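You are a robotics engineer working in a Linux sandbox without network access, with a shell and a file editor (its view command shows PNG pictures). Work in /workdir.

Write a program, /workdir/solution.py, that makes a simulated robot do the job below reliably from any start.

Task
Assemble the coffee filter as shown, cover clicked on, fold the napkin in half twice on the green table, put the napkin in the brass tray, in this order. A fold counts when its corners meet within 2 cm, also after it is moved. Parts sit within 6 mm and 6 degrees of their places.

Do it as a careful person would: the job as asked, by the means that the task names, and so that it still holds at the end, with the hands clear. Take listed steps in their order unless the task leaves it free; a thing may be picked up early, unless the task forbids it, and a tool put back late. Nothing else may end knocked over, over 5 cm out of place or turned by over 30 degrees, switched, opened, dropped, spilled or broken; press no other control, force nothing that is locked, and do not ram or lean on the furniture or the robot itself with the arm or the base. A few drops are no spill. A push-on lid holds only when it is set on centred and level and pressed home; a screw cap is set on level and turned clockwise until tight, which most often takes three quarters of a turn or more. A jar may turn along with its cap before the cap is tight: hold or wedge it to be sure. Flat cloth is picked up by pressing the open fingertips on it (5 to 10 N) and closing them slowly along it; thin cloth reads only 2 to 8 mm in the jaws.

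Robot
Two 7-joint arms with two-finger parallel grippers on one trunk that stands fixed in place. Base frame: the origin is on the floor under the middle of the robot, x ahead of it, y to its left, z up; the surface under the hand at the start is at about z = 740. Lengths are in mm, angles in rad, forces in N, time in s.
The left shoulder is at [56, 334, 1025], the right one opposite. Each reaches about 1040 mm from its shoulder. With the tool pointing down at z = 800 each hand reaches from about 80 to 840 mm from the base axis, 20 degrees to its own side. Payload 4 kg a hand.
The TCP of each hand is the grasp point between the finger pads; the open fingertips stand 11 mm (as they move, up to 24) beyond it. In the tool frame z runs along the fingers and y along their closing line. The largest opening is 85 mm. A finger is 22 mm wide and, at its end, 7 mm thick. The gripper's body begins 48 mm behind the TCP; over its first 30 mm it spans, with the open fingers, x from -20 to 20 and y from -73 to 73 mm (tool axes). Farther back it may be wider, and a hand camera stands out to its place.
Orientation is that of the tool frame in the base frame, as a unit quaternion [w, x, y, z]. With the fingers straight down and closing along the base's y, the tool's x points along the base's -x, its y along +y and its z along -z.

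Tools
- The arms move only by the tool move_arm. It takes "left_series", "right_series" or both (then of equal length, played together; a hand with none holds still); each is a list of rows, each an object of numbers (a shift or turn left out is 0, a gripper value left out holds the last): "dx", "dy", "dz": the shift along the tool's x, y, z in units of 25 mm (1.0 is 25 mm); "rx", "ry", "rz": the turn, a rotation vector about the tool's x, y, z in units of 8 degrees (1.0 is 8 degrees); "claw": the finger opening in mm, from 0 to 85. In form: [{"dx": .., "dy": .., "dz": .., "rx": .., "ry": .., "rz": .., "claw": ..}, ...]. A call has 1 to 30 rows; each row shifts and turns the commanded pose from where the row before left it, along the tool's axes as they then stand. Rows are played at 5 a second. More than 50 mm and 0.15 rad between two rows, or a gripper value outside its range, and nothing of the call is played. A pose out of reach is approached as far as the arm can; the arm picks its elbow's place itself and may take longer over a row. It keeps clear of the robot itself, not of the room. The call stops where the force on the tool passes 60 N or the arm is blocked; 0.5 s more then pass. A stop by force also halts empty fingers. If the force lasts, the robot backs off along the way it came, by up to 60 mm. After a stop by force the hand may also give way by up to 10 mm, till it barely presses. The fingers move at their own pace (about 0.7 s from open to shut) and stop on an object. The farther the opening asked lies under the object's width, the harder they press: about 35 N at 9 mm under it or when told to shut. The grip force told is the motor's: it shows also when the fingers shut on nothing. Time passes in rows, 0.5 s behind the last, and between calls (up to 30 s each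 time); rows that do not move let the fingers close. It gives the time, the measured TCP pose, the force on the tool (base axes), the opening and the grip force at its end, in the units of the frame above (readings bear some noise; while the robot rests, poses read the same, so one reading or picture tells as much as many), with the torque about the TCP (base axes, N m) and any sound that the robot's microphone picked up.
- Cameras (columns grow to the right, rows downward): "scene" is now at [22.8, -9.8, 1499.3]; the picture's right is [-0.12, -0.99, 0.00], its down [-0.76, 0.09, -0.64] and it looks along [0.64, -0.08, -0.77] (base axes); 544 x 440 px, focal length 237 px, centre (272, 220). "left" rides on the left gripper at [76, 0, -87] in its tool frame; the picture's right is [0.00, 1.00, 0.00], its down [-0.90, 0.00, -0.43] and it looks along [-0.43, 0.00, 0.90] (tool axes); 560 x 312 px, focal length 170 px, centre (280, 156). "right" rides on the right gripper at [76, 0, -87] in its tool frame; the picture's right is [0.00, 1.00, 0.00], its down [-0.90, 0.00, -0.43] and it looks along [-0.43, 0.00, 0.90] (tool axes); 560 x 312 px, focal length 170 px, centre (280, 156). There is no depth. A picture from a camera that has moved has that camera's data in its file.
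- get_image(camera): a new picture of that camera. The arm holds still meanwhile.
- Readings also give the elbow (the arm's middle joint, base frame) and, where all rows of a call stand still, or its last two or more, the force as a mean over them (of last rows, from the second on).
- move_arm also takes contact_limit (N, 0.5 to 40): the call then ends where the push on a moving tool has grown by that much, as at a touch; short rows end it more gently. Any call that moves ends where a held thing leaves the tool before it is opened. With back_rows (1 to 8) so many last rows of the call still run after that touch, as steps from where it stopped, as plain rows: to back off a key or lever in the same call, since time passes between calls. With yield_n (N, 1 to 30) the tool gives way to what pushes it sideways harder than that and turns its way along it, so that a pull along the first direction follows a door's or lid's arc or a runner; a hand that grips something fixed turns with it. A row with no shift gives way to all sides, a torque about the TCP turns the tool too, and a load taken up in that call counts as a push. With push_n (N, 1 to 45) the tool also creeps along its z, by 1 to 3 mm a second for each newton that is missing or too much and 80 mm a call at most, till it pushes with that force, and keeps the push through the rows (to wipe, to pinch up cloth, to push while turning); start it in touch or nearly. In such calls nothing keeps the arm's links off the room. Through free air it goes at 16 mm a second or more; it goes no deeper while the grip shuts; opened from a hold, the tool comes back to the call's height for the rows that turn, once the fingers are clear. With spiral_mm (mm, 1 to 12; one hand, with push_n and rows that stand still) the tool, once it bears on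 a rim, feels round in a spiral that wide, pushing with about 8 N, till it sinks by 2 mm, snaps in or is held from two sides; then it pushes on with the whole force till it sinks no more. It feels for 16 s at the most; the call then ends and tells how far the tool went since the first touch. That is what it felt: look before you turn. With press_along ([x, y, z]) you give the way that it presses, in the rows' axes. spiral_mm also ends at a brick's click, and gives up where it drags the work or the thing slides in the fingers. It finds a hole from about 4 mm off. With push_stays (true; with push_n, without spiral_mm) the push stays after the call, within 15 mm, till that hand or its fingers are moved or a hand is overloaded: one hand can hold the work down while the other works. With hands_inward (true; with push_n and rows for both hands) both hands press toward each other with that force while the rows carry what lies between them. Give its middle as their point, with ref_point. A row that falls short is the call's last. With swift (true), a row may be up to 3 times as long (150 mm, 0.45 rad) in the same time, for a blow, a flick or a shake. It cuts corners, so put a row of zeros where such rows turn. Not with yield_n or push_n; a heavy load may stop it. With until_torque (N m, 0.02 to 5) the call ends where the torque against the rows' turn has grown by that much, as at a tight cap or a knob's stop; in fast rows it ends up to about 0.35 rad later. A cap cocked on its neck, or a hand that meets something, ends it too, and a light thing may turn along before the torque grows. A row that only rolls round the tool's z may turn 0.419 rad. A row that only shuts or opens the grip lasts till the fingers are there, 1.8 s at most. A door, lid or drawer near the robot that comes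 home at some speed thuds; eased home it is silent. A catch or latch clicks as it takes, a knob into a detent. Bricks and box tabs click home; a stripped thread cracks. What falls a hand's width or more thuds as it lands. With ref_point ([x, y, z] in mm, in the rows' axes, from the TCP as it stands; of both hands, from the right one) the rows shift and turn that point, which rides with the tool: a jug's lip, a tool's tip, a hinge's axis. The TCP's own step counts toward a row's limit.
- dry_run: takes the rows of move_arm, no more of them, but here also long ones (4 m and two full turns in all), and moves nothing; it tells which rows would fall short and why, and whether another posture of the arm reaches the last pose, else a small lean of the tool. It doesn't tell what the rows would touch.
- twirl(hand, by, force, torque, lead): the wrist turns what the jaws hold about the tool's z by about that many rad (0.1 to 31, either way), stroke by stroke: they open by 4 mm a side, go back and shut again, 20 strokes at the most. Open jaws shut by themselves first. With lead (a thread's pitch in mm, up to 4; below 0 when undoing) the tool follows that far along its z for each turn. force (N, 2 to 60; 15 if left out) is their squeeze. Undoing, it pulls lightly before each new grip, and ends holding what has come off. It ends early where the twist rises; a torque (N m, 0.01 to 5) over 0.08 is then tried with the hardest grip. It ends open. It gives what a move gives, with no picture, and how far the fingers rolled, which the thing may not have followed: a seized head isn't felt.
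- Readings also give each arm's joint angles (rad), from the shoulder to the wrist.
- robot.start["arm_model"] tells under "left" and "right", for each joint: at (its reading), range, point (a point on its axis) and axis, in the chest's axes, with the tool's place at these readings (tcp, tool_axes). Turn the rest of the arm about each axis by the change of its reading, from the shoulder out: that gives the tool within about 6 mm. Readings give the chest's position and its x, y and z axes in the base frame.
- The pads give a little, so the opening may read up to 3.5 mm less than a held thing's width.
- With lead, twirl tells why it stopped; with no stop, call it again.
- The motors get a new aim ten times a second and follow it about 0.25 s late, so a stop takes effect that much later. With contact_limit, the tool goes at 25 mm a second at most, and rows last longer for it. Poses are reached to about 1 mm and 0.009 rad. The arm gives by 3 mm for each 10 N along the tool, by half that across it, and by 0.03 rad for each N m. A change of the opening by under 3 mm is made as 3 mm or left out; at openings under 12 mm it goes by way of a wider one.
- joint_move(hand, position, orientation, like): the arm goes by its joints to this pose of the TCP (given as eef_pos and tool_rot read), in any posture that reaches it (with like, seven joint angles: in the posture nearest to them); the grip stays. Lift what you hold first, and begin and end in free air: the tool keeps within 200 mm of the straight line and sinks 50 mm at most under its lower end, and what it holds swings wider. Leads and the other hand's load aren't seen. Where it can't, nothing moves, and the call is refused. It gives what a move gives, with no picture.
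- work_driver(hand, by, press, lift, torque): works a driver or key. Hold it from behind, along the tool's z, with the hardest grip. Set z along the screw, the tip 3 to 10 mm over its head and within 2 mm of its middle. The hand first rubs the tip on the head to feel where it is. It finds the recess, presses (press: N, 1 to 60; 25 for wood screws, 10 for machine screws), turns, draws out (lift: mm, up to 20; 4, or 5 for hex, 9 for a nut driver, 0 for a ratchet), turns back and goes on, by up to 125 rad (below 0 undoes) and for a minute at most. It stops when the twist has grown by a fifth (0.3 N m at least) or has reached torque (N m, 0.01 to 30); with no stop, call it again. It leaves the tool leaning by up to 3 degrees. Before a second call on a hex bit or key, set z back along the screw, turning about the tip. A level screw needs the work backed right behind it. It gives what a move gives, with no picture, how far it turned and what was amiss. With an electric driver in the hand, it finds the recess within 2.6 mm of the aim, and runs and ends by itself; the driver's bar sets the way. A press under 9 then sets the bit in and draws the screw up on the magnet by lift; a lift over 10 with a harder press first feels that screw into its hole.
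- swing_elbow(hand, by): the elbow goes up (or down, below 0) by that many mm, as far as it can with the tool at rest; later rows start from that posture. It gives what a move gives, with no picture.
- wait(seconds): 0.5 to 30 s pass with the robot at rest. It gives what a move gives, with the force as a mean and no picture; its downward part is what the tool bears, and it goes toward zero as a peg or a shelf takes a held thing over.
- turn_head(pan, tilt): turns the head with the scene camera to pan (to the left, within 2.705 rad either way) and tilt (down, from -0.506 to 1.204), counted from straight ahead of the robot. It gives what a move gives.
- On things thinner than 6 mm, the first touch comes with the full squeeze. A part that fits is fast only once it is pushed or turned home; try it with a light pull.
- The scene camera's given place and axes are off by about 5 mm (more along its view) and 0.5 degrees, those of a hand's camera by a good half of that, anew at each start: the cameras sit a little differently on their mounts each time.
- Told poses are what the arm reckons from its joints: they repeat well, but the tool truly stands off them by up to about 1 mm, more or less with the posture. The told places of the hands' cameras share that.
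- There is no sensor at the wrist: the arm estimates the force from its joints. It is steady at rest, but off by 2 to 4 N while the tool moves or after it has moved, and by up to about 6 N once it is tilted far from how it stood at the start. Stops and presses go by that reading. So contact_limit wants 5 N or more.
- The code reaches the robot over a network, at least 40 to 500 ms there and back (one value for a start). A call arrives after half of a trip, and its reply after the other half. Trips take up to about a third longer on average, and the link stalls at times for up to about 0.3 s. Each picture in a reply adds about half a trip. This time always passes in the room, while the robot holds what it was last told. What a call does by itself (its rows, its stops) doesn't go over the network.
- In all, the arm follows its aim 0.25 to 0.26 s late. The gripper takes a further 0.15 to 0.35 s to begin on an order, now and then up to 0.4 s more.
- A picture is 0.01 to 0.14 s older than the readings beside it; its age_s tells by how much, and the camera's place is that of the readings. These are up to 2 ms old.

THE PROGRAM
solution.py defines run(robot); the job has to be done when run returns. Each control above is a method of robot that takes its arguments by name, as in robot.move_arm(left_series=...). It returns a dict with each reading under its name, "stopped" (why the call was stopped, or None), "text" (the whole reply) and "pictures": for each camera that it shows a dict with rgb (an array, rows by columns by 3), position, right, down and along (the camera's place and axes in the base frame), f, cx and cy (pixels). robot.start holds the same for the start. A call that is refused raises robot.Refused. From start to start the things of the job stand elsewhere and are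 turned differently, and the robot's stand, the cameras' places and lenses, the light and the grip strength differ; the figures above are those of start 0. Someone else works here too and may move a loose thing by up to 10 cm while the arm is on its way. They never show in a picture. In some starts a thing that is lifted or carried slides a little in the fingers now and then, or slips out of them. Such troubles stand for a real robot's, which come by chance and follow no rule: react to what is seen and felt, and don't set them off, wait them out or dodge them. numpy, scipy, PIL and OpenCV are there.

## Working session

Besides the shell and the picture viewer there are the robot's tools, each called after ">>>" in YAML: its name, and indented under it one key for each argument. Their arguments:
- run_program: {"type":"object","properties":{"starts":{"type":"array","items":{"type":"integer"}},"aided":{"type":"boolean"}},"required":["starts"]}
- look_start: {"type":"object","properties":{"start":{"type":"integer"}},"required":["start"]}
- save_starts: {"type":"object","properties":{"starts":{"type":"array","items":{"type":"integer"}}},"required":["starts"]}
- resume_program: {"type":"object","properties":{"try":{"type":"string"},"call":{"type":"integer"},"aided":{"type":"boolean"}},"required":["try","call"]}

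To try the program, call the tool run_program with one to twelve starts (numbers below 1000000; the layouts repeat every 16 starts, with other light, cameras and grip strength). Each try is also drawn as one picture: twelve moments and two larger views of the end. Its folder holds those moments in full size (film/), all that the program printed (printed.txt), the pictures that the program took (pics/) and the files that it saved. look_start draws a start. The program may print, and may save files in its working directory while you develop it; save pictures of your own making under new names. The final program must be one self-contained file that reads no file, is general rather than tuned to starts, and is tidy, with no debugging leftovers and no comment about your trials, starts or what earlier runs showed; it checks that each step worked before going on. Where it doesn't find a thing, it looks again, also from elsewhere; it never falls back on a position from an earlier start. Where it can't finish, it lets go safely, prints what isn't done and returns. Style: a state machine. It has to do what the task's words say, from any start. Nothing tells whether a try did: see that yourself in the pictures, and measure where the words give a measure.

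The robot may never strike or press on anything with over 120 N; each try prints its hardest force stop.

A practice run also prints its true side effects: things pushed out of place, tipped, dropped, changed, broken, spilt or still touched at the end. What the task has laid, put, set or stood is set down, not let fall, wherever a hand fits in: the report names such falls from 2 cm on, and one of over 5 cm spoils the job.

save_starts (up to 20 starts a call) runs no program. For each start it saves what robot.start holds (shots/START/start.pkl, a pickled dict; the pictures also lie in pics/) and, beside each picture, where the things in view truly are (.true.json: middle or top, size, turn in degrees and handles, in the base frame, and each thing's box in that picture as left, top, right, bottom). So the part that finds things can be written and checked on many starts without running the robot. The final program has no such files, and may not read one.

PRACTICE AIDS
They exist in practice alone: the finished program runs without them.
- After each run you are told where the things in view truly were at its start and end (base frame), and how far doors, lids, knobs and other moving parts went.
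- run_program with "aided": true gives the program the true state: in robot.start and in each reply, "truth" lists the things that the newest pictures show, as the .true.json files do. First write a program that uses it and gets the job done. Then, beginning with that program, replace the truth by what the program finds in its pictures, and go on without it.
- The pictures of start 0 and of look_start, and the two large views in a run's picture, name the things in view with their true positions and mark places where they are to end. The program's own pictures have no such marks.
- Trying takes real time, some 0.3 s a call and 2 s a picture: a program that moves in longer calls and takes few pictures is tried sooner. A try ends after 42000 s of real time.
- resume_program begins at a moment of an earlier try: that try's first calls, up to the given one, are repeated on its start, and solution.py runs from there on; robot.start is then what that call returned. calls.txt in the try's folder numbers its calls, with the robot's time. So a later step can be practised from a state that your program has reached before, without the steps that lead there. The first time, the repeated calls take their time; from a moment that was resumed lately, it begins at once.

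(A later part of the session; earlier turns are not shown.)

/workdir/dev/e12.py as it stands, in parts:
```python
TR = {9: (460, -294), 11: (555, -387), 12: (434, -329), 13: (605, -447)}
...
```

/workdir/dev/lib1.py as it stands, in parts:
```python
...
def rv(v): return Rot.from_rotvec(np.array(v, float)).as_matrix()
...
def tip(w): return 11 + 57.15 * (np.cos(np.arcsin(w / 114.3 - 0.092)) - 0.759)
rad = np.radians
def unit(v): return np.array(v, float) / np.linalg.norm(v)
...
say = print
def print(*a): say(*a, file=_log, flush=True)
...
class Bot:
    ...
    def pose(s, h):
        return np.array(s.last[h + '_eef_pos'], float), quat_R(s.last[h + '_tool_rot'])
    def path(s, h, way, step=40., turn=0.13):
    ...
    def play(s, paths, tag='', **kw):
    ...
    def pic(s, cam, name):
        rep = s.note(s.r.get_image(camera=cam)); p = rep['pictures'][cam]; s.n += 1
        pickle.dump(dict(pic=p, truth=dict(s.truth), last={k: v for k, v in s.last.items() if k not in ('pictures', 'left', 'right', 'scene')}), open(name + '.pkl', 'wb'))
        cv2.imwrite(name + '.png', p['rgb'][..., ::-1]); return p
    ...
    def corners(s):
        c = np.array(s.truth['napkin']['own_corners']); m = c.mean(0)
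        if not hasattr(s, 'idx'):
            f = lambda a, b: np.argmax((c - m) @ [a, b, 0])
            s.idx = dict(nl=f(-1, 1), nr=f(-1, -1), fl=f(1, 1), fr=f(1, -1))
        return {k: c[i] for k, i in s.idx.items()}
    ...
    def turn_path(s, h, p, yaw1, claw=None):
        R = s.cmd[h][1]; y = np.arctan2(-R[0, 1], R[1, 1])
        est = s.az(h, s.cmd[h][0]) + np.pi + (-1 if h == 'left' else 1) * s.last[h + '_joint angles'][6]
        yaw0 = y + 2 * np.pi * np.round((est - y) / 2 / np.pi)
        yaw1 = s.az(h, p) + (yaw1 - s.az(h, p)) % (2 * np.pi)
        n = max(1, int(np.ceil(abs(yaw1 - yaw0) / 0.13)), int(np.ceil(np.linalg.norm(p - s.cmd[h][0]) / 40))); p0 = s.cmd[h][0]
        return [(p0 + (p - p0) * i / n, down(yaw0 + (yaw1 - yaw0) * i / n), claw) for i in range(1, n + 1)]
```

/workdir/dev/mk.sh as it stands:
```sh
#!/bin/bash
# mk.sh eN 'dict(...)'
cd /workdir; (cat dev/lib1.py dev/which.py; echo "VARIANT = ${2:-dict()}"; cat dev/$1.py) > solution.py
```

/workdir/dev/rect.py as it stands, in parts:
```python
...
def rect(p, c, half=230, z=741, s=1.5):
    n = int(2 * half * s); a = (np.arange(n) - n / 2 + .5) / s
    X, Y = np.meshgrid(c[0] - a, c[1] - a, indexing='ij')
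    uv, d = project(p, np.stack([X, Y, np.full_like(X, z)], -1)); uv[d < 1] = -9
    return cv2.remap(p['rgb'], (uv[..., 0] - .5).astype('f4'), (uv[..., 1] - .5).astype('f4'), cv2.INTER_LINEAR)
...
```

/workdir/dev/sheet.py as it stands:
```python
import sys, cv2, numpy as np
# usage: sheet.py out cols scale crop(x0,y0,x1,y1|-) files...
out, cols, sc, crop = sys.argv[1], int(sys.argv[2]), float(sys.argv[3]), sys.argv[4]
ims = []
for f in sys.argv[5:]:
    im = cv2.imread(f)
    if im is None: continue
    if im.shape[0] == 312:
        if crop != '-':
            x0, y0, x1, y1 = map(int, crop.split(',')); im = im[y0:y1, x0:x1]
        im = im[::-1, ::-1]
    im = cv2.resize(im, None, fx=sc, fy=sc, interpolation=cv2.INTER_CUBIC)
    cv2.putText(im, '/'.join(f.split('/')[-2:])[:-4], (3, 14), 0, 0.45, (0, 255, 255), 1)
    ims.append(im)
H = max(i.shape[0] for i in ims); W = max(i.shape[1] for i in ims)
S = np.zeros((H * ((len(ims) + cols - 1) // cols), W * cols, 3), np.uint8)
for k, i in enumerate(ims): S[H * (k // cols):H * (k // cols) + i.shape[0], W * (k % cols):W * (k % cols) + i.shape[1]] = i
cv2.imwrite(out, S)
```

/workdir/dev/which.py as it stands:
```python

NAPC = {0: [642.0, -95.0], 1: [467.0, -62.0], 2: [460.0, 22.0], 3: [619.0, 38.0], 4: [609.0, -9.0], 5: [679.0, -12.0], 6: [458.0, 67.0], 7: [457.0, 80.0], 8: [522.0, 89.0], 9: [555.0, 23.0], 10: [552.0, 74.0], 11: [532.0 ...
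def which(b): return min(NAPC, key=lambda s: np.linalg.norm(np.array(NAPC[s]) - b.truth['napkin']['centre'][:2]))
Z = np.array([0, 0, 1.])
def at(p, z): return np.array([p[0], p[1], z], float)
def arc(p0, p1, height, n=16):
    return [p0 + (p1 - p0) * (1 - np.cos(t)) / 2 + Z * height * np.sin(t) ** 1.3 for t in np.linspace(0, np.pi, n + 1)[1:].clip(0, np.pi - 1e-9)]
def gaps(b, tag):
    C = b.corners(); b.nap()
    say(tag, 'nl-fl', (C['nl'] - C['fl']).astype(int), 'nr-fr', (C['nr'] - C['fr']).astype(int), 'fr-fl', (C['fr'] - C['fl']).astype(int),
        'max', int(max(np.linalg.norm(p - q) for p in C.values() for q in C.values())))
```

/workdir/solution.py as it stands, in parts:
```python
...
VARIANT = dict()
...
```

View /tmp/a.png

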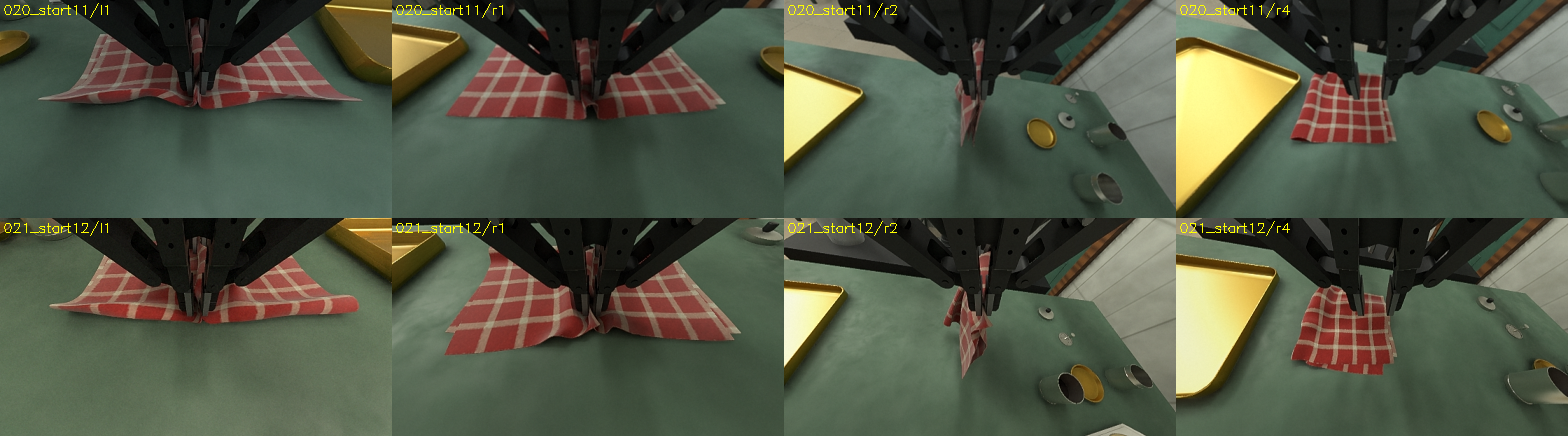

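```bash
cd /workdir; head -12 runs/021_start12/log.txt | cut -c1-150; grep -n -B2 "|" runs/019_start12/log.txt | cut -c1-150; dev/mk.sh e12 "dict(w0=82, lean=10)"
```

```text
#2 30.5 turn left at [332.2  98.7 880.9] err [0.3 0.1 0.9] 0.5deg F [-0.2, 1.2, -0.2] w 56.0 g 0.1
#2 30.5 turn right at [519.2 -31.6 881. ] err [ 0.9 -0.3  1. ] 0.2deg F [-1.0, -0.5, -0.2] w 56.0 g 0.1
#3 32.1 to left at [362.   44.2 840.8] err [-3.7  7.4  6.5] 1.1deg F [-1.8, 0.0, 0.9] w 56.0 g 0.2
#3 32.1 to right at [485.2  30.  834.6] err [ 0.7 -0.6  0.3] 0.5deg F [-0.9, 0.9, -0.5] w 56.0 g 0.1
    | left hand out of reach, approached as far as the arm can: row 3 (row 3: the arm would meet the other arm; shor
#4 33.5 down left at [361.2  44.2 773.1] err [-5.1  7.4  6.4] 1.2deg F [-1.1, 0.2, 1.1] w 56.0 g 0.0
#4 33.5 down right at [485.1  30.5 768. ] err [ 1.1 -0.1  1.3] 0.5deg F [-0.8, 1.6, -0.9] w 56.0 g 0.1
#5 44.1 pinch left at [363.7  43.  766.4] err [-2.6  6.2 -0.3] 0.9deg F [-1.2, -0.2, 7.6] w 7.2 g 18.2
#5 44.1 pinch right at [485.3  33.6 766.4] err [ 1.3  3.  -0.3] 0.5deg F [-1.3, 1.9, 8.2] w 4.8 g 6.3
#8 48.0 lift left at [367.9 109.1 948.7] err [-1.2  7.3 -0.1] 0.9deg F [-2.4, -0.2, -0.5] w 6.8 g 17.7
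#8 48.0 lift right at [486.9  85.8 947. ] err [-0.5  0.4 -1.8] 0.3deg F [0.0, 2.2, -1.0] w 2.8 g 30.7
#10 52.0 lay left at [355.  -91.6 779.9] err [-3.6  6.4  0.1] 0.9deg F [-1.2, 0.4, 1.4] w 6.8 g 17.4
3-#3 32.6 to left at [368.5  43.9 836.2] err [-4.2  7.5  6.2] 0.2deg F [-2.4, 1.0, 0.1] w 56.0 g 0.2
4-#3 32.6 to right at [500.4  29.4 829.8] err [ 0.9 -0.4 -0.2] 0.4deg F [-1.3, -0.3, -0.6] w 56.0 g 0.1
5:    | left hand out of reach, approached as far as the arm can: row 3 (row 3: the arm would meet the other arm; shor
```

>>> resume_program:
  try: "009_start11"
  call: 19
  aided: true

```text
start 11: the program ran to its end; ended at 64 s after 15 calls; force stops 0; side effects: none; picture: runs/022_start11/film.png
truly, at the start (base frame, mm): drip saucer middle [534.0, 221.0, 746.0], turned -116.0 degrees; filter pot middle [665.0, 299.0, 770.0], turned 151.0 degrees; coffee chamber middle [536.0, 412.0, 773.0], turned -111.0 degrees; plunger middle [376.0, 403.0, 756.0], turned 156.0 degrees; filter cover middle [481.0, 330.0, 752.0], turned 94.0 degrees; napkin middle [532.0, -63.0, 740.0], its own corners [[359.0, 118.0, 741.0], [355.0, -225.0, 741.0], [696.0, -237.0, 741.0], [701.0, 107.0, 741.0]], 100% lying open; green table top [662.0, -50.0, 740.0], turned -90.0 degrees; tray top [555.0, -387.0, 744.0], turned -105.0 degrees; leaflet middle [835.0, 66.0, 873.0], turned -86.0 degrees; brass tray middle [555.0, -387.0, 751.0], turned -105.0 degrees; coffee beaker middle [830.0, -300.0, 775.0], turned 90.0 degrees
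truly, at the end (base frame, mm): drip saucer middle [534.0, 221.0, 746.0], turned -116.0 degrees; filter pot middle [665.0, 299.0, 770.0], turned 151.0 degrees; coffee chamber middle [536.0, 412.0, 773.0], turned -111.0 degrees; plunger middle [376.0, 403.0, 756.0], turned 156.0 degrees; filter cover middle [481.0, 330.0, 752.0], turned 94.0 degrees; napkin middle [506.0, -149.0, 744.0], its own corners [[543.0, -30.0, 741.0], [582.0, -70.0, 741.0], [587.0, -72.0, 741.0], [579.0, -61.0, 743.0]], 29% lying open; green table top [662.0, -50.0, 740.0], turned -90.0 degrees; tray top [555.0, -387.0, 744.0], turned -105.0 degrees; brass tray middle [555.0, -387.0, 751.0], turned -105.0 degrees; leaflet middle [835.0, 66.0, 873.0], turned -86.0 degrees; coffee beaker middle [830.0, -300.0, 775.0], turned 90.0 degrees; cooling bowl middle [820.0, -420.0, 759.0], turned 90.0 degrees
{'w0': 82, 'lean': 10}
pinch [4.0, 7.8] 18 142 -2 | 21 -134 -2 | 23 -141 -1 | 18 130 -1
hang  [3.1, 3.1] -27 7 -170 | 15 3 -139 | 18 2 -140 | 10 11 -136
laid  [3.1, 3.1] -31 166 -15 | 9 127 -15 | 15 125 -15 | 6 136 -13
done  [24.5, 24.5] -30 87 -109 | 10 47 -109 | 15 45 -109 | 7 56 -107
max 60 769.0 0.29
```

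```bash
cd /workdir; dev/mk.sh e12 "dict(w0=40, lean=7)"
```

```text
(no output)
```

>>> resume_program:
  try: "009_start11"
  call: 19
  aided: true

```text
start 11: the program ran to its end; ended at 61 s after 15 calls; force stops 0; side effects: none; picture: runs/023_start11/film.png
truly, at the start (base frame, mm): drip saucer middle [534.0, 221.0, 746.0], turned -116.0 degrees; filter pot middle [665.0, 299.0, 770.0], turned 151.0 degrees; coffee chamber middle [536.0, 412.0, 773.0], turned -111.0 degrees; plunger middle [376.0, 403.0, 756.0], turned 156.0 degrees; filter cover middle [481.0, 330.0, 752.0], turned 94.0 degrees; napkin middle [532.0, -63.0, 740.0], its own corners [[359.0, 118.0, 741.0], [355.0, -225.0, 741.0], [696.0, -237.0, 741.0], [701.0, 107.0, 741.0]], 100% lying open; green table top [662.0, -50.0, 740.0], turned -90.0 degrees; tray top [555.0, -387.0, 744.0], turned -105.0 degrees; leaflet middle [835.0, 66.0, 873.0], turned -86.0 degrees; brass tray middle [555.0, -387.0, 751.0], turned -105.0 degrees; coffee beaker middle [830.0, -300.0, 775.0], turned 90.0 degrees
truly, at the end (base frame, mm): drip saucer middle [534.0, 221.0, 746.0], turned -116.0 degrees; filter pot middle [665.0, 299.0, 770.0], turned 151.0 degrees; coffee chamber middle [536.0, 412.0, 773.0], turned -111.0 degrees; plunger middle [376.0, 403.0, 756.0], turned 156.0 degrees; filter cover middle [481.0, 330.0, 752.0], turned 94.0 degrees; napkin middle [482.0, -120.0, 747.0], its own corners [[432.0, 17.0, 741.0], [469.0, -117.0, 741.0], [587.0, -53.0, 741.0], [602.0, -44.0, 742.0]], 35% lying open; green table top [662.0, -50.0, 740.0], turned -90.0 degrees; tray top [555.0, -387.0, 744.0], turned -105.0 degrees; brass tray middle [555.0, -387.0,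 751.0], turned -105.0 degrees; leaflet middle [835.0, 66.0, 873.0], turned -86.0 degrees; coffee beaker middle [830.0, -300.0, 775.0], turned 90.0 degrees; cooling bowl middle [820.0, -420.0, 759.0], turned 90.0 degrees
{'w0': 40, 'lean': 7}
pinch [1.9, 4.0] 29 157 -2 | 9 -167 -2 | 29 -156 -2 | 34 148 -1
hang  [1.9, 1.9] -79 29 -182 | -120 -70 -182 | 15 -13 -156 | 26 -1 -155
laid  [1.9, 1.9] -139 211 -13 | -102 79 -13 | 16 144 -13 | 31 152 -12
done  [23.9, 23.9] -139 133 -108 | -102 -1 -108 | 16 64 -108 | 31 73 -107
max 180 772.0 0.35
```

```bash
cd /workdir
cat > dev/e13.py <<'E'
V = dict(w0=56, push=8, edge=1, inn=22, d=1, hang=60, roll=12, dv=0, skew=2.5, bias=-1.8, start=1, stop=9, lean=0)
V.update(VARIANT)
H = ('left', 'right'); sg = dict(left=1, right=-1)
def pinch(b, g, W0, push=8, lay=1):
    b.play({h: b.path(h, [(at(g[h], 740 + 1.5 * lay + k + 11 * abs(b.cmd[h][1][2, 0])) - b.cmd[h][1][:, 2] * tip(W0),) for k in (12, 5, 1.5)]) for h in g}, 'down')
    ws = [W0] * 3 + list(np.linspace(W0, 13, int((W0 - 13) / 5.5) + 2)[1:]) + [0]
    b.play({h: [(*b.cmd[h], w) for w in ws] for h in g}, 'pinch', push_n=push)
    for h in g: b.cmd[h] = (at(b.cmd[h][0], b.pose(h)[0][2] - 4.5), b.cmd[h][1])
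def own(b): return np.array(b.truth['napkin']['own_corners'])
def fmt(o): return ' | '.join(' '.join(str(int(round(x))) for x in q) for q in o)
def fold1(b):
    C = b.corners(); u = unit(at(C['fr'] + C['fl'] - C['nr'] - C['nl'], 0)); v = np.cross(Z, u); a = np.arctan2(u[1], u[0])
    N = dict(left='nl', right='nr'); F = dict(left='fl', right='fr'); W0 = 56
    g = {h: (C[N[h]] + C[F[h]]) / 2 - sg[h] * 22 * v + u * (V['bias'] + sg[h] * V['skew']) for h in H}
    b.play({h: b.turn_path(h, at(g[h], 850), a + sg[h] * rad(90), W0) for h in H}, 'to')
    pinch(b, g, W0)
    def way(h, pts): return [(at(g[h] + u * s, 764.5 + z),) for s, z in pts]
    s0 = -185
    b.play({h: b.path(h, way(h, [(0, 40), (0, 178), (s0, 185)]), 25) for h in H}, 'lift')
    b.play({h: b.path(h, way(h, [(s0 + s, z) for s, z in [(10, 160), (45, 135), (185, 14), (200, 12)]]), 20) for h in H}, 'lay')
    w = [b.last[h + '_grip_width'] for h in H]
    b.play({h: [(*b.cmd[h], 20)] for h in H}, 'open')
    b.play({h: b.path(h, [(b.cmd[h][0] + Z * 40,), (b.cmd[h][0] + Z * 100 - u * 80,)], 25) for h in H}, 'up')
    b.pic('right', 'f1'); C = b.corners(); say('call', b.n, w, 'top-bottom', fmt([(C[N[h]] - C[F[h]]) @ np.array([-u, v, Z]).T for h in H]), b.truth['napkin']['top_z'])
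def fold2(b):
    O = own(b); L = (O[0] + O[3]) / 2; Rr = (O[1] + O[2]) / 2
    v = unit(at(L - Rr, 0)); u = np.cross(v, Z); a = np.arctan2(u[1], u[0])
    e = (L + Rr) / 2 + v * V['dv']; W0 = V['w0']
    near, far = V.get('near', 'left'), 'right' if V.get('near', 'left') == 'left' else 'left'
    g = {near: e - u * V['edge'], far: e + u * (163 - V['inn'])}
    def rel(tag):
        p, R = b.pose(near); t = p + R[:, 2] * 24.5
        say(f"{tag:5}", [b.last[h + '_grip_width'] for h in (near, far)], fmt((own(b)[[3, 2, 1, 0]] - t) @ np.array([u, v, Z]).T))
    b.play({near: b.turn_path(near, at(g[near] - u * 30 + v * 60 * sg[near], 860), a, W0), far: b.turn_path(far, at(g[far] + u * 30 + v * 60 * sg[far], 860), a + np.pi, W0)}, 'turn')
    RL = {h: rv((1 if h == far else -1) * rad(V['lean']) * v) @ b.cmd[h][1] for h in H}
    b.play({h: b.path(h, [(at(g[h], 785) - RL[h][:, 2] * 24.5, RL[h])]) for h in H}, 'to')
    b.pic(near, 'n0')
    pinch(b, g, W0, V['push'], 2)
    b.pic(near, 'n1'); rel('pinch')
    R2 = {h: rv(-sg[h] * rad(V['roll']) * u) @ b.cmd[h][1] for h in H}
    def way(h, pts): return [(at(g[h] + v * s, 740 + z) - R2[h][:, 2] * 24.5, R2[h]) for s, z in pts]
    s0 = V['hang']; d = V['d']
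    b.play({h: b.path(h, way(h, [(0, 50), (0, 180), (s0, 185)]), 20) for h in H}, 'lift')
    b.pic(near, 'n2'); rel('hang')
    b.play({h: b.path(h, way(h, [(s0 - d * s, z) for s, z in [(10, 160), (45, 135), (185, 18), (200, 16)]]), 20) for h in H}, 'lay')
    b.play({h: [(*b.cmd[h], 24)] for h in H}, 'open')
    b.play({h: b.path(h, [(b.cmd[h][0] - R2[h][:, 2] * 40,)] + way(h, [(s0 - d * 120, 130)]), 25) for h in H}, 'up')
    b.pic(far, 'f4'); b.pic(near, 'n4'); rel('done'); O = own(b)
    say('call', b.n, 'max', int(max(np.linalg.norm(p - q) for p in O for q in O)), b.truth['napkin']['top_z'], b.truth['napkin']['lies_open'], 'REACH' * ('reach' in open('log.txt').read()))
def run(robot):
    b = Bot(robot); say(VARIANT)
    if V['start'] > 1: b.pic('scene', 's')
    if V['start'] <= 1: fold1(b)
    if V['start'] <= 2 <= V['stop']: fold2(b)
E
dev/mk.sh e13
```

```text
(no output)
```

>>> run_program:
  starts: [11,12,9]
  aided: true

```text
start 11: the program ran to its end; ended at 56 s after 22 calls; force stops 0; side effects: none; picture: runs/024_start11/film.png
truly, at the start (base frame, mm): drip saucer middle [534.0, 221.0, 746.0], turned -116.0 degrees; filter pot middle [665.0, 299.0, 770.0], turned 151.0 degrees; coffee chamber middle [536.0, 412.0, 773.0], turned -111.0 degrees; plunger middle [376.0, 403.0, 756.0], turned 156.0 degrees; filter cover middle [481.0, 330.0, 752.0], turned 94.0 degrees; napkin middle [532.0, -63.0, 740.0], its own corners [[359.0, 118.0, 741.0], [355.0, -225.0, 741.0], [696.0, -237.0, 741.0], [701.0, 107.0, 741.0]], 100% lying open; green table top [662.0, -50.0, 740.0], turned -90.0 degrees; tray top [555.0, -387.0, 744.0], turned -105.0 degrees; leaflet middle [835.0, 66.0, 873.0], turned -86.0 degrees; brass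 tray middle [555.0, -387.0, 751.0], turned -105.0 degrees; coffee beaker middle [830.0, -300.0, 775.0], turned 90.0 degrees
truly, at the end (base frame, mm): drip saucer middle [534.0, 221.0, 746.0], turned -116.0 degrees; filter pot middle [665.0, 299.0, 770.0], turned 151.0 degrees; coffee chamber middle [536.0, 412.0, 773.0], turned -111.0 degrees; plunger middle [376.0, 403.0, 756.0], turned 156.0 degrees; filter cover middle [481.0, 330.0, 752.0], turned 94.0 degrees; napkin middle [464.0, -133.0, 746.0], its own corners [[375.0, -42.0, 741.0], [371.0, -84.0, 741.0], [396.0, -47.0, 741.0], [390.0, -44.0, 741.0]], 27% lying open; green table top [662.0, -50.0, 740.0], turned -90.0 degrees; tray top [555.0, -387.0, 744.0], turned -105.0 degrees; brass tray middle [555.0, -387.0, 751.0], turned -105.0 degrees; leaflet middle [835.0, 66.0, 873.0], turned -86.0 degrees; coffee beaker middle [830.0, -300.0, 775.0], turned 90.0 degrees; cooling bowl middle [820.0, -420.0, 759.0], turned 90.0 degrees
{}
call 9 [1.9, 1.9] top-bottom 7 10 0 | 9 9 0 757.0
pinch [2.8, 4.0] -2 146 0 | 2 -151 0 | -12 -136 0 | -13 149 0
hang  [2.8, 2.5] 4 4 -154 | 5 -5 -155 | -16 -4 -131 | -10 3 -154
done  [23.9, 23.9] -2 71 -129 | 4 68 -129 | -20 30 -129 | -18 72 -129
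call 22 max 44 786.0 0.27

start 12: the program ran to its end; ended at 61 s after 22 calls; force stops 0; side effects: none; picture: runs/024_start12/film.png
truly, at the start (base frame, mm): drip saucer middle [544.0, 401.0, 746.0], turned 121.0 degrees; filter pot middle [539.0, 513.0, 770.0], turned 11.0 degrees; coffee chamber middle [558.0, 288.0, 773.0], turned -69.0 degrees; plunger middle [417.0, 409.0, 756.0], turned 37.0 degrees; filter cover middle [317.0, 372.0, 752.0], turned -67.0 degrees; napkin middle [442.0, 27.0, 740.0], its own corners [[278.0, 216.0, 741.0], [257.0, -127.0, 741.0], [598.0, -154.0, 741.0], [619.0, 189.0, 741.0]], 100% lying open; green table top [562.0, 50.0, 740.0], turned -90.0 degrees; tray top [434.0, -329.0, 744.0], turned -89.0 degrees
truly, at the end (base frame, mm): drip saucer middle [544.0, 401.0, 746.0], turned 121.0 degrees; filter pot middle [539.0, 513.0, 770.0], turned 11.0 degrees; coffee chamber middle [558.0, 288.0, 773.0], turned -69.0 degrees; plunger middle [417.0, 409.0, 756.0], turned 37.0 degrees; filter cover middle [317.0, 372.0, 752.0], turned -67.0 degrees; napkin middle [417.0, -18.0, 750.0], its own corners [[315.0, 69.0, 741.0], [335.0, -5.0, 741.0], [493.0, 16.0, 741.0], [485.0, 97.0, 741.0]], 33% lying open; green table top [562.0, 50.0, 740.0], turned -90.0 degrees; tray top [434.0, -329.0, 744.0], turned -89.0 degrees; brass tray middle [434.0, -329.0, 751.0], turned -89.0 degrees; coffee beaker middle [730.0, -200.0, 775.0], turned 90.0 degrees; leaflet middle [750.0, 254.0, 873.0], turned -84.0 degrees; cooling bowl middle [720.0, -320.0, 759.0], turned 90.0 degrees
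{}
call 9 [2.0, 2.0] top-bottom 9 8 0 | 6 8 1 757.0
pinch [0.4, 5.2] 21 166 0 | 31 -170 0 | 24 -164 1 | 15 172 1
hang  [0.4, 1.6] 109 42 -186 | 164 -60 -186 | 18 -25 -166 | 3 -4 -170
done  [23.6, 23.6] 175 129 -131 | 189 49 -131 | 34 15 -131 | 8 87 -131
call 22 max 185 779.0 0.33 REACH

start 9: the program ran to its end; ended at 61 s after 22 calls; force stops 0; side effects: none; picture: runs/024_start9/film.png
truly, at the start (base frame, mm): drip saucer middle [650.0, 302.0, 746.0], turned 10.0 degrees; filter pot middle [634.0, 467.0, 770.0], turned 102.0 degrees; coffee chamber middle [385.0, 354.0, 773.0], turned 152.0 degrees; plunger middle [542.0, 271.0, 756.0], turned -29.0 degrees; filter cover middle [418.0, 506.0, 752.0], turned -131.0 degrees; napkin middle [555.0, 23.0, 740.0], its own corners [[371.0, 192.0, 741.0], [389.0, -150.0, 741.0], [730.0, -139.0, 741.0], [712.0, 203.0, 741.0]], 100% lying open; green table top [662.0, 50.0, 740.0], turned -90.0 degrees; tray top [460.0, -294.0, 744.0], turned -91.0 degrees; brass tray middle [460.0, -294.0, 751.0], turned -91.0 degrees; leaflet middle [832.0, 348.0, 873.0], turned -89.0 degrees
truly, at the end (base frame, mm): drip saucer middle [650.0, 302.0, 746.0], turned 10.0 degrees; filter pot middle [634.0, 467.0, 770.0], turned 102.0 degrees; coffee chamber middle [385.0, 354.0, 773.0], turned 152.0 degrees; plunger middle [542.0, 271.0, 756.0], turned -29.0 degrees; filter cover middle [418.0, 506.0, 752.0], turned -131.0 degrees; napkin middle [498.0, -50.0, 745.0], its own corners [[404.0, 35.0, 741.0], [408.0, 1.0, 741.0], [424.0, 3.0, 741.0], [422.0, 35.0, 741.0]], 27% lying open; green table top [662.0, 50.0, 740.0], turned -90.0 degrees; tray top [460.0, -294.0, 744.0], turned -91.0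 degrees; brass tray middle [460.0, -294.0, 751.0], turned -91.0 degrees; coffee beaker middle [830.0, -200.0, 775.0], turned 90.0 degrees; cooling bowl middle [820.0, -320.0, 759.0], turned 90.0 degrees
{}
call 9 [2.0, 2.0] top-bottom 6 11 0 | 11 10 0 757.0
pinch [6.1, 2.4] 1 150 -1 | 4 -151 -1 | -6 -140 -1 | -11 151 -1
hang  [2.4, 2.0] 13 6 -157 | 5 -10 -159 | -10 -1 -140 | -4 6 -155
done  [23.5, 24.1] 8 72 -129 | 9 40 -129 | -7 39 -129 | -10 73 -129
call 22 max 37 772.0 0.27
```

```bash
cd /workdir/runs; grep hang 009_start*/printed.txt; python3 ../dev/sheet.py /tmp/a.png 4 1.45 140,30,420,200 024_start11/{n0,n1,n2,n4}.png 024_start9/{n0,n1,n2,n4}.png 024_start12/{n0,n1,n2,n4}.png; grep -B2 "|" 024_start12/log.txt | cut -c1-150
```

```text
009_start11/printed.txt:hang  w 1.9 g20 n   -1  21 -151 f   10  12 -150 | w 1.9 g20 n    3  11 -154 f    8  20 -152
009_start12/printed.txt:hang  w 2.0 g31 n    0  22 -151 f    1  13 -150 | w 2.0 g31 n   -6  10 -154 f   -1  18 -151
009_start13/printed.txt:hang  w 2.9 g25 n    2  21 -135 f    7  13 -134 | w 3.3 g 6 n   -5  11 -138 f    2  19 -136
009_start9/printed.txt:hang  w 2.0 g28 n    0  34 -151 f   -0  26 -149 | w 2.0 g29 n   -8  19 -155 f   -2  27 -153
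#13 39.7 down left at [305.1  43.  800.4] err [ 0.3 -0.3 35.8] 0.2deg F [-1.5, 0.9, 1.0] w 56.0 g 0.1
#13 39.7 down right at [447.1  32.  775. ] err [ 0.8  0.4 10.4] 0.2deg F [1.0, 1.6, -1.6] w 56.0 g 0.0
    | left hand out of reach, approached as far as the arm can: row 1 (row 1: the arm would meet the other arm; shor
```

View /tmp/a.png

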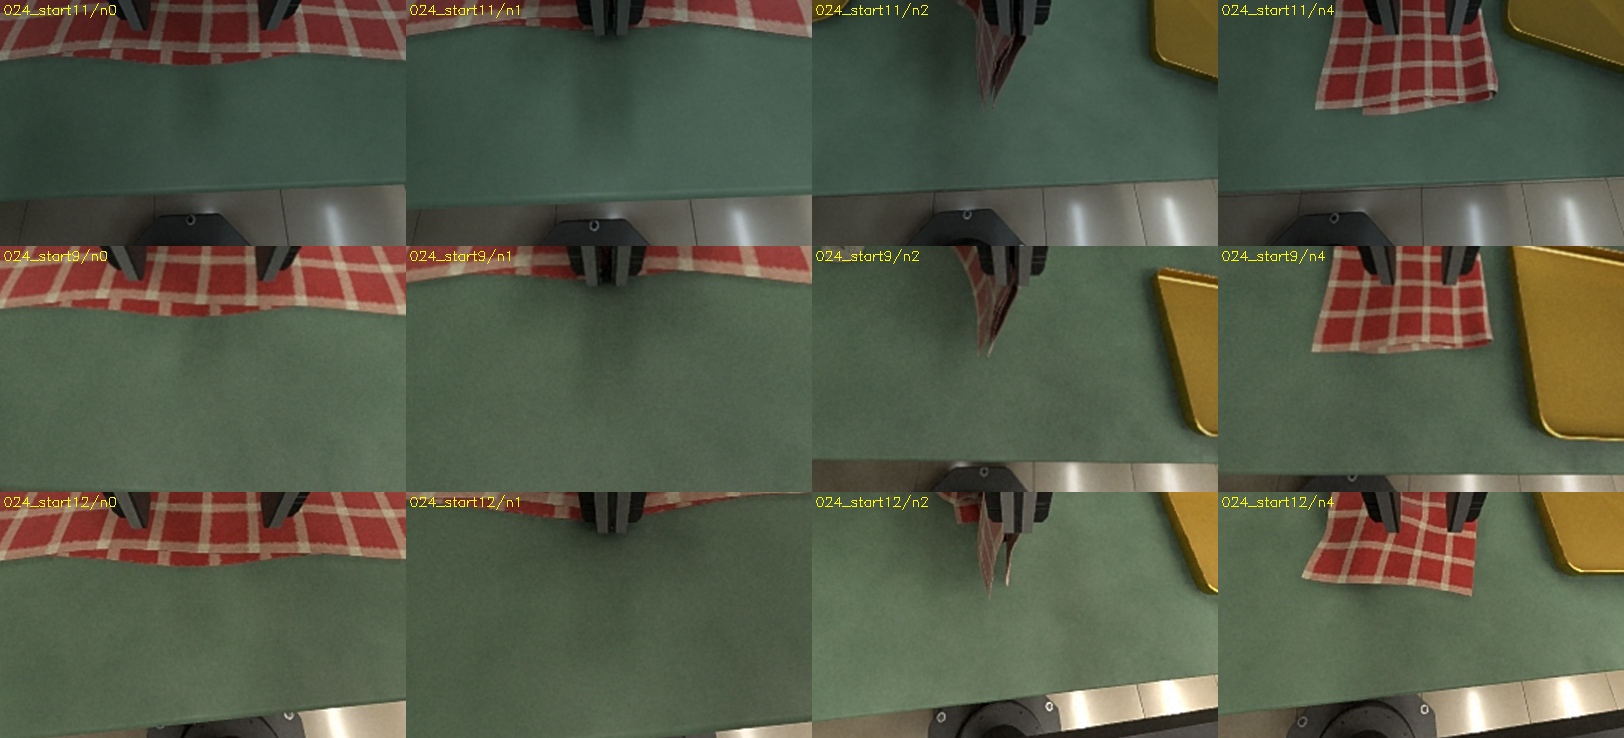

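```bash
cd /workdir
python3 - <<'E'
s=open('/workdir/dev/e13.py').read()
s=s.replace("way(h, [(s0 - d * s, z) for s, z in [(10, 160), (45, 135), (185, 18), (200, 16)]])","way(h, [(s0 - d * s, z) for s, z in [(10, 166), (50, 150), (80, 130), (205, 18), (215, 16)]])")
s=s.replace("hang=60","hang=75")
open('/workdir/dev/e13.py','w').write(s)
E
dev/mk.sh e13 "dict(start=2,dv=5)"
```

```text
(no output)
```

>>> resume_program:
  try: "024_start11"
  call: 9
  aided: true

```text
start 11: the program ran to its end; ended at 59 s after 14 calls; force stops 0; side effects: none; picture: runs/025_start11/film.png
truly, at the start (base frame, mm): drip saucer middle [534.0, 221.0, 746.0], turned -116.0 degrees; filter pot middle [665.0, 299.0, 770.0], turned 151.0 degrees; coffee chamber middle [536.0, 412.0, 773.0], turned -111.0 degrees; plunger middle [376.0, 403.0, 756.0], turned 156.0 degrees; filter cover middle [481.0, 330.0, 752.0], turned 94.0 degrees; napkin middle [532.0, -63.0, 740.0], its own corners [[359.0, 118.0, 741.0], [355.0, -225.0, 741.0], [696.0, -237.0, 741.0], [701.0, 107.0, 741.0]], 100% lying open; green table top [662.0, -50.0, 740.0], turned -90.0 degrees; tray top [555.0, -387.0, 744.0], turned -105.0 degrees; leaflet middle [835.0, 66.0, 873.0], turned -86.0 degrees; brass tray middle [555.0, -387.0, 751.0], turned -105.0 degrees; coffee beaker middle [830.0, -300.0, 775.0], turned 90.0 degrees
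truly, at the end (base frame, mm): drip saucer middle [534.0, 221.0, 746.0], turned -116.0 degrees; filter pot middle [665.0, 299.0, 770.0], turned 151.0 degrees; coffee chamber middle [536.0, 412.0, 773.0], turned -111.0 degrees; plunger middle [376.0, 403.0, 756.0], turned 156.0 degrees; filter cover middle [481.0, 330.0, 752.0], turned 94.0 degrees; napkin middle [498.0, -116.0, 747.0], its own corners [[400.0, -37.0, 741.0], [382.0, -61.0, 741.0], [499.0, -29.0, 741.0], [500.0, -19.0, 768.0]], 32% lying open; green table top [662.0, -50.0, 740.0], turned -90.0 degrees; tray top [555.0, -387.0, 744.0], turned -105.0 degrees; brass tray middle [555.0, -387.0, 751.0], turned -105.0 degrees; leaflet middle [835.0, 66.0, 873.0], turned -86.0 degrees; coffee beaker middle [830.0, -300.0, 775.0], turned 90.0 degrees; cooling bowl middle [820.0, -420.0, 759.0], turned 90.0 degrees
{'start': 2, 'dv': 5}
pinch [3.7, 12.7] 3 140 0 | 14 -163 0 | -2 -149 0 | -10 144 0
hang  [1.6, 12.7] 121 13 -185 | 115 -44 -185 | -1 -5 -150 | 14 6 -156
done  [23.6, 23.6] 106 78 -102 | 105 68 -129 | -11 33 -129 | 6 57 -129
call 14 max 128 776.0 0.32
```

```bash
cd /workdir; dev/mk.sh e13 "dict(start=2,dv=2,w0=46)"
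```

```text
(no output)
```

>>> resume_program:
  try: "024_start11"
  call: 9
  aided: true

```text
start 11: the program ran to its end; ended at 57 s after 14 calls; force stops 0; side effects: none; picture: runs/026_start11/film.png
truly, at the start (base frame, mm): drip saucer middle [534.0, 221.0, 746.0], turned -116.0 degrees; filter pot middle [665.0, 299.0, 770.0], turned 151.0 degrees; coffee chamber middle [536.0, 412.0, 773.0], turned -111.0 degrees; plunger middle [376.0, 403.0, 756.0], turned 156.0 degrees; filter cover middle [481.0, 330.0, 752.0], turned 94.0 degrees; napkin middle [532.0, -63.0, 740.0], its own corners [[359.0, 118.0, 741.0], [355.0, -225.0, 741.0], [696.0, -237.0, 741.0], [701.0, 107.0, 741.0]], 100% lying open; green table top [662.0, -50.0, 740.0], turned -90.0 degrees; tray top [555.0, -387.0, 744.0], turned -105.0 degrees; leaflet middle [835.0, 66.0, 873.0], turned -86.0 degrees; brass tray middle [555.0, -387.0, 751.0], turned -105.0 degrees; coffee beaker middle [830.0, -300.0, 775.0], turned 90.0 degrees
truly, at the end (base frame, mm): drip saucer middle [534.0, 221.0, 746.0], turned -116.0 degrees; filter pot middle [665.0, 299.0, 770.0], turned 151.0 degrees; coffee chamber middle [536.0, 412.0, 773.0], turned -111.0 degrees; plunger middle [376.0, 403.0, 756.0], turned 156.0 degrees; filter cover middle [481.0, 330.0, 752.0], turned 94.0 degrees; napkin middle [509.0, -115.0, 750.0], its own corners [[373.0, -48.0, 741.0], [403.0, -79.0, 741.0], [557.0, -130.0, 741.0], [605.0, -6.0, 741.0]], 34% lying open; green table top [662.0, -50.0, 740.0], turned -90.0 degrees; tray top [555.0, -387.0, 744.0], turned -105.0 degrees; brass tray middle [555.0, -387.0, 751.0], turned -105.0 degrees; leaflet middle [835.0, 66.0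, 873.0], turned -86.0 degrees; coffee beaker middle [830.0, -300.0, 775.0], turned 90.0 degrees; cooling bowl middle [820.0, -420.0, 759.0], turned 90.0 degrees
{'start': 2, 'dv': 2, 'w0': 46}
pinch [2.5, 3.1] 5 156 0 | 17 -172 0 | -1 -150 0 | -9 153 0
hang  [2.5, 1.9] 200 11 -186 | 160 -90 -186 | -4 -29 -145 | -13 9 -154
done  [24.5, 23.9] 210 98 -130 | 166 -27 -130 | 11 19 -130 | -20 49 -130
call 14 max 235 779.0 0.34
```

```bash
cd /workdir; dev/mk.sh e13 "dict(start=2,dv=2,w0=46,edge=-8)"
```

```text
(no output)
```

>>> resume_program:
  try: "024_start11"
  call: 9
  aided: true

```text
start 11: the program ran to its end; ended at 57 s after 14 calls; force stops 0; side effects: none; picture: runs/027_start11/film.png
truly, at the start (base frame, mm): drip saucer middle [534.0, 221.0, 746.0], turned -116.0 degrees; filter pot middle [665.0, 299.0, 770.0], turned 151.0 degrees; coffee chamber middle [536.0, 412.0, 773.0], turned -111.0 degrees; plunger middle [376.0, 403.0, 756.0], turned 156.0 degrees; filter cover middle [481.0, 330.0, 752.0], turned 94.0 degrees; napkin middle [532.0, -63.0, 740.0], its own corners [[359.0, 118.0, 741.0], [355.0, -225.0, 741.0], [696.0, -237.0, 741.0], [701.0, 107.0, 741.0]], 100% lying open; green table top [662.0, -50.0, 740.0], turned -90.0 degrees; tray top [555.0, -387.0, 744.0], turned -105.0 degrees; leaflet middle [835.0, 66.0, 873.0], turned -86.0 degrees; brass tray middle [555.0, -387.0, 751.0], turned -105.0 degrees; coffee beaker middle [830.0, -300.0, 775.0], turned 90.0 degrees
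truly, at the end (base frame, mm): drip saucer middle [534.0, 221.0, 746.0], turned -116.0 degrees; filter pot middle [665.0, 299.0, 770.0], turned 151.0 degrees; coffee chamber middle [536.0, 412.0, 773.0], turned -111.0 degrees; plunger middle [376.0, 403.0, 756.0], turned 156.0 degrees; filter cover middle [481.0, 330.0, 752.0], turned 94.0 degrees; napkin middle [508.0, -111.0, 749.0], its own corners [[376.0, -42.0, 741.0], [394.0, -56.0, 741.0], [540.0, -113.0, 741.0], [596.0, 5.0, 741.0]], 34% lying open; green table top [662.0, -50.0, 740.0], turned -90.0 degrees; tray top [555.0, -387.0, 744.0], turned -105.0 degrees; brass tray middle [555.0, -387.0, 751.0], turned -105.0 degrees; leaflet middle [835.0, 66.0, 873.0], turned -86.0 degrees; coffee beaker middle [830.0, -300.0, 775.0], turned 90.0 degrees; cooling bowl middle [820.0, -420.0, 759.0], turned 90.0 degrees
{'start': 2, 'dv': 2, 'w0': 46, 'edge': -8}
pinch [2.5, 2.5] -4 156 0 | 7 -170 0 | -8 -151 0 | -18 152 0
hang  [2.5, 1.9] 182 17 -185 | 147 -91 -185 | -7 -8 -153 | -22 15 -154
done  [24.5, 23.9] 192 109 -129 | 140 -11 -129 | -7 41 -129 | -26 55 -129
call 14 max 224 778.0 0.34
```

```bash
cd /workdir
python3 - <<'E'
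s=open('/workdir/dev/e13.py').read()
s=s.replace("""    b.play({h: [(*b.cmd[h], w) for w in ws] for h in g}, 'pinch', push_n=push)""","""    b.play({h: [(b.cmd[h][0] + (W0 - max(w, 4)) / 2 * np.array((side or {}).get(h, [0, 0, 0])), b.cmd[h][1], w) for w in ws] for h in g}, 'pinch', push_n=push)""")
s=s.replace("def pinch(b, g, W0, push=8, lay=1):","def pinch(b, g, W0, push=8, lay=1, side=None):")
s=s.replace("""    def rel(tag):
        p, R = b.pose(near)""","""    across = V.get('across'); side = None; yn = a
    if across: g[near] = g[near] + u * (W0 / 2 + 3.5); side = {near: u * across}; yn = a + sg[near] * rad(90)
    def rel(tag):
        p, R = b.pose(near)""")
s=s.replace("860), a, W0), far","860), yn, W0), far").replace("pinch(b, g, W0, V['push'], 2)","pinch(b, g, W0, V['push'], 2, side)\n    if across: g[near] = g[near] + u * across * (W0 - 4) / 2")
open('/workdir/dev/e13.py','w').write(s)
E
dev/mk.sh e13 "dict(start=2,edge=7)"
```

```text
(no output)
```

>>> resume_program:
  try: "024_start11"
  call: 9
  aided: true

```text
start 11: the program ran to its end; ended at 56 s after 14 calls; force stops 0; side effects: none; picture: runs/028_start11/film.png
truly, at the start (base frame, mm): drip saucer middle [534.0, 221.0, 746.0], turned -116.0 degrees; filter pot middle [665.0, 299.0, 770.0], turned 151.0 degrees; coffee chamber middle [536.0, 412.0, 773.0], turned -111.0 degrees; plunger middle [376.0, 403.0, 756.0], turned 156.0 degrees; filter cover middle [481.0, 330.0, 752.0], turned 94.0 degrees; napkin middle [532.0, -63.0, 740.0], its own corners [[359.0, 118.0, 741.0], [355.0, -225.0, 741.0], [696.0, -237.0, 741.0], [701.0, 107.0, 741.0]], 100% lying open; green table top [662.0, -50.0, 740.0], turned -90.0 degrees; tray top [555.0, -387.0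, 744.0], turned -105.0 degrees; leaflet middle [835.0, 66.0, 873.0], turned -86.0 degrees; brass tray middle [555.0, -387.0, 751.0], turned -105.0 degrees; coffee beaker middle [830.0, -300.0, 775.0], turned 90.0 degrees
truly, at the end (base frame, mm): drip saucer middle [534.0, 221.0, 746.0], turned -116.0 degrees; filter pot middle [665.0, 299.0, 770.0], turned 151.0 degrees; coffee chamber middle [536.0, 412.0, 773.0], turned -111.0 degrees; plunger middle [376.0, 403.0, 756.0], turned 156.0 degrees; filter cover middle [481.0, 330.0, 752.0], turned 94.0 degrees; napkin middle [467.0, -129.0, 745.0], its own corners [[378.0, -43.0, 741.0], [385.0, -68.0, 741.0], [400.0, -42.0, 741.0], [387.0, -42.0, 741.0]], 26% lying open; green table top [662.0, -50.0, 740.0], turned -90.0 degrees; tray top [555.0, -387.0, 744.0], turned -105.0 degrees; brass tray middle [555.0, -387.0, 751.0], turned -105.0 degrees; leaflet middle [835.0, 66.0, 873.0], turned -86.0 degrees; coffee beaker middle [830.0, -300.0, 775.0], turned 90.0 degrees; cooling bowl middle [820.0, -420.0, 759.0], turned 90.0 degrees
{'start': 2, 'edge': 7}
pinch [8.4, 2.8] 4 150 -1 | 10 -153 -1 | 2 -145 -1 | -6 154 0
hang  [4.0, 1.9] 6 8 -158 | 14 0 -159 | 2 3 -142 | -4 10 -154
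done  [23.9, 23.9] 0 57 -128 | 13 57 -128 | -2 31 -128 | -9 56 -128
call 14 max 30 787.0 0.26
```

```bash
cd /workdir; cd runs/028_start11;  python3 ../../dev/sheet.py /tmp/a.png 4 1.45 140,30,420,200 n0.png n1.png n2.png n4.png; python3 - <<'E'
import pickle,sys,cv2,numpy as np
sys.path.insert(0,'../../dev'); from rect import *
d=pickle.load(open('n0.pkl','rb')); O=np.array(d['truth']['napkin']['own_corners']); e=O.mean(0); print(O,e,d['last']['left_eef_pos'])
im=rect(d['pic'],e+[0,0,0],100,742,4)[300:500,:,::-1].copy()
for k in range(-20,21,10): cv2.line(im,(0,100+4*k),(30,100+4*k),(255,255,0))
a=cv2.imread('/tmp/a.png'); b=np.zeros((200,a.shape[1],3),'u1'); b[:,:800]=im; cv2.imwrite('/tmp/a.png',np.vstack([a,b]))
E
```

```text
[[ 396.  123.  741.]
 [ 384. -221.  741.]
 [ 393. -230.  741.]
 [ 403.  113.  741.]] [394.   -53.75 741.  ] [387.4, -54.2, 808.5]
```

View /tmp/a.png

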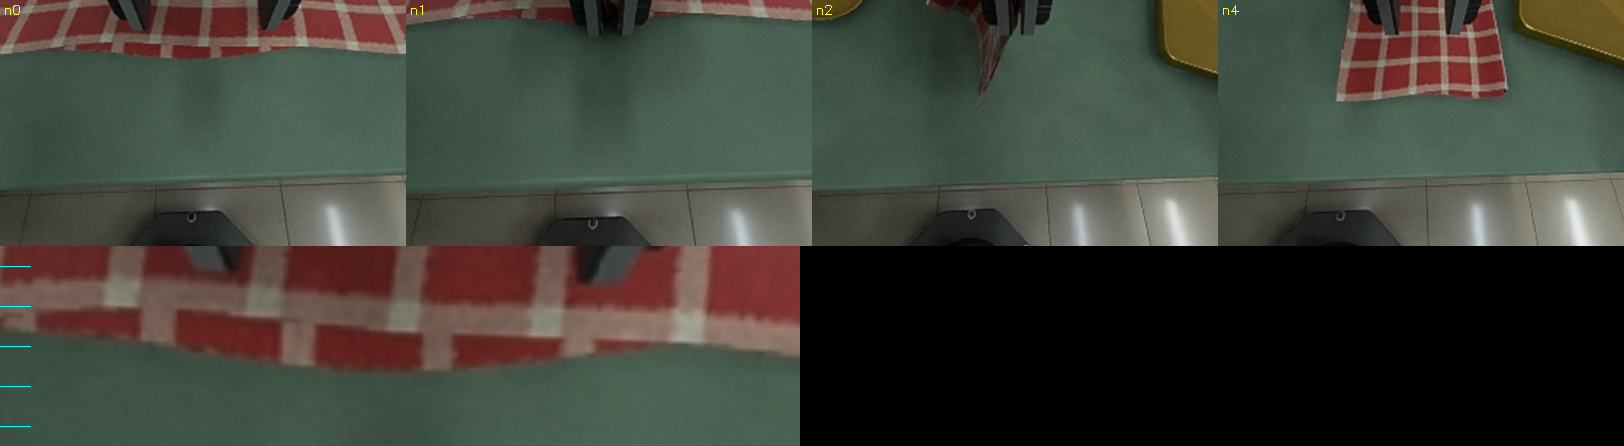

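```bash
cd /workdir; dev/mk.sh e13 "dict(start=2,edge=6,across=1,w0=44,inn=18,hang=-110,d=-1)"
```

```text
(no output)
```

>>> resume_program:
  try: "024_start11"
  call: 9
  aided: true

```text
start 11: the program ran to its end; ended at 52 s after 14 calls; force stops 0; side effects: none; picture: runs/029_start11/film.png
truly, at the start (base frame, mm): drip saucer middle [534.0, 221.0, 746.0], turned -116.0 degrees; filter pot middle [665.0, 299.0, 770.0], turned 151.0 degrees; coffee chamber middle [536.0, 412.0, 773.0], turned -111.0 degrees; plunger middle [376.0, 403.0, 756.0], turned 156.0 degrees; filter cover middle [481.0, 330.0, 752.0], turned 94.0 degrees; napkin middle [532.0, -63.0, 740.0], its own corners [[359.0, 118.0, 741.0], [355.0, -225.0, 741.0], [696.0, -237.0, 741.0], [701.0, 107.0, 741.0]], 100% lying open; green table top [662.0, -50.0, 740.0], turned -90.0 degrees; tray top [555.0, -387.0, 744.0], turned -105.0 degrees; leaflet middle [835.0, 66.0, 873.0], turned -86.0 degrees; brass tray middle [555.0, -387.0, 751.0], turned -105.0 degrees; coffee beaker middle [830.0, -300.0, 775.0], turned 90.0 degrees
truly, at the end (base frame, mm): drip saucer middle [534.0, 221.0, 746.0], turned -116.0 degrees; filter pot middle [665.0, 299.0, 770.0], turned 151.0 degrees; coffee chamber middle [536.0, 412.0, 773.0], turned -111.0 degrees; plunger middle [376.0, 403.0, 756.0], turned 156.0 degrees; filter cover middle [481.0, 330.0, 752.0], turned 94.0 degrees; napkin middle [479.0, -1.0, 750.0], its own corners [[383.0, -20.0, 741.0], [385.0, -70.0, 742.0], [384.0, -80.0, 741.0], [425.0, -20.0, 740.0]], 29% lying open; green table top [662.0, -50.0, 740.0], turned -90.0 degrees; tray top [555.0, -387.0, 744.0], turned -105.0 degrees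; leaflet middle [835.0, 66.0, 873.0], turned -86.0 degrees; brass tray middle [555.0, -387.0, 751.0], turned -105.0 degrees; coffee beaker middle [830.0, -300.0, 775.0], turned 90.0 degrees
{'start': 2, 'edge': 6, 'across': 1, 'w0': 44, 'inn': 18, 'hang': -110, 'd': -1}
pinch [2.8, 6.5] -28 158 0 | -34 -146 0 | -41 -141 0 | -34 165 0
hang  [2.8, 1.9] -15 38 -165 | -62 -42 -91 | -67 -51 -75 | -53 35 -130
done  [23.6, 23.9] -10 25 -128 | -49 -37 -127 | -48 -27 -126 | -52 23 -127
call 14 max 72 782.0 0.29
```

```bash
cd /workdir; cd runs/029_start11; grep -B2 "|" log.txt | cut -c1-150; python3 ../../dev/sheet.py /tmp/a.png 3 0.9 - n0.png n1.png n2.png n4.png f4.png
```

```text
(no output)
```

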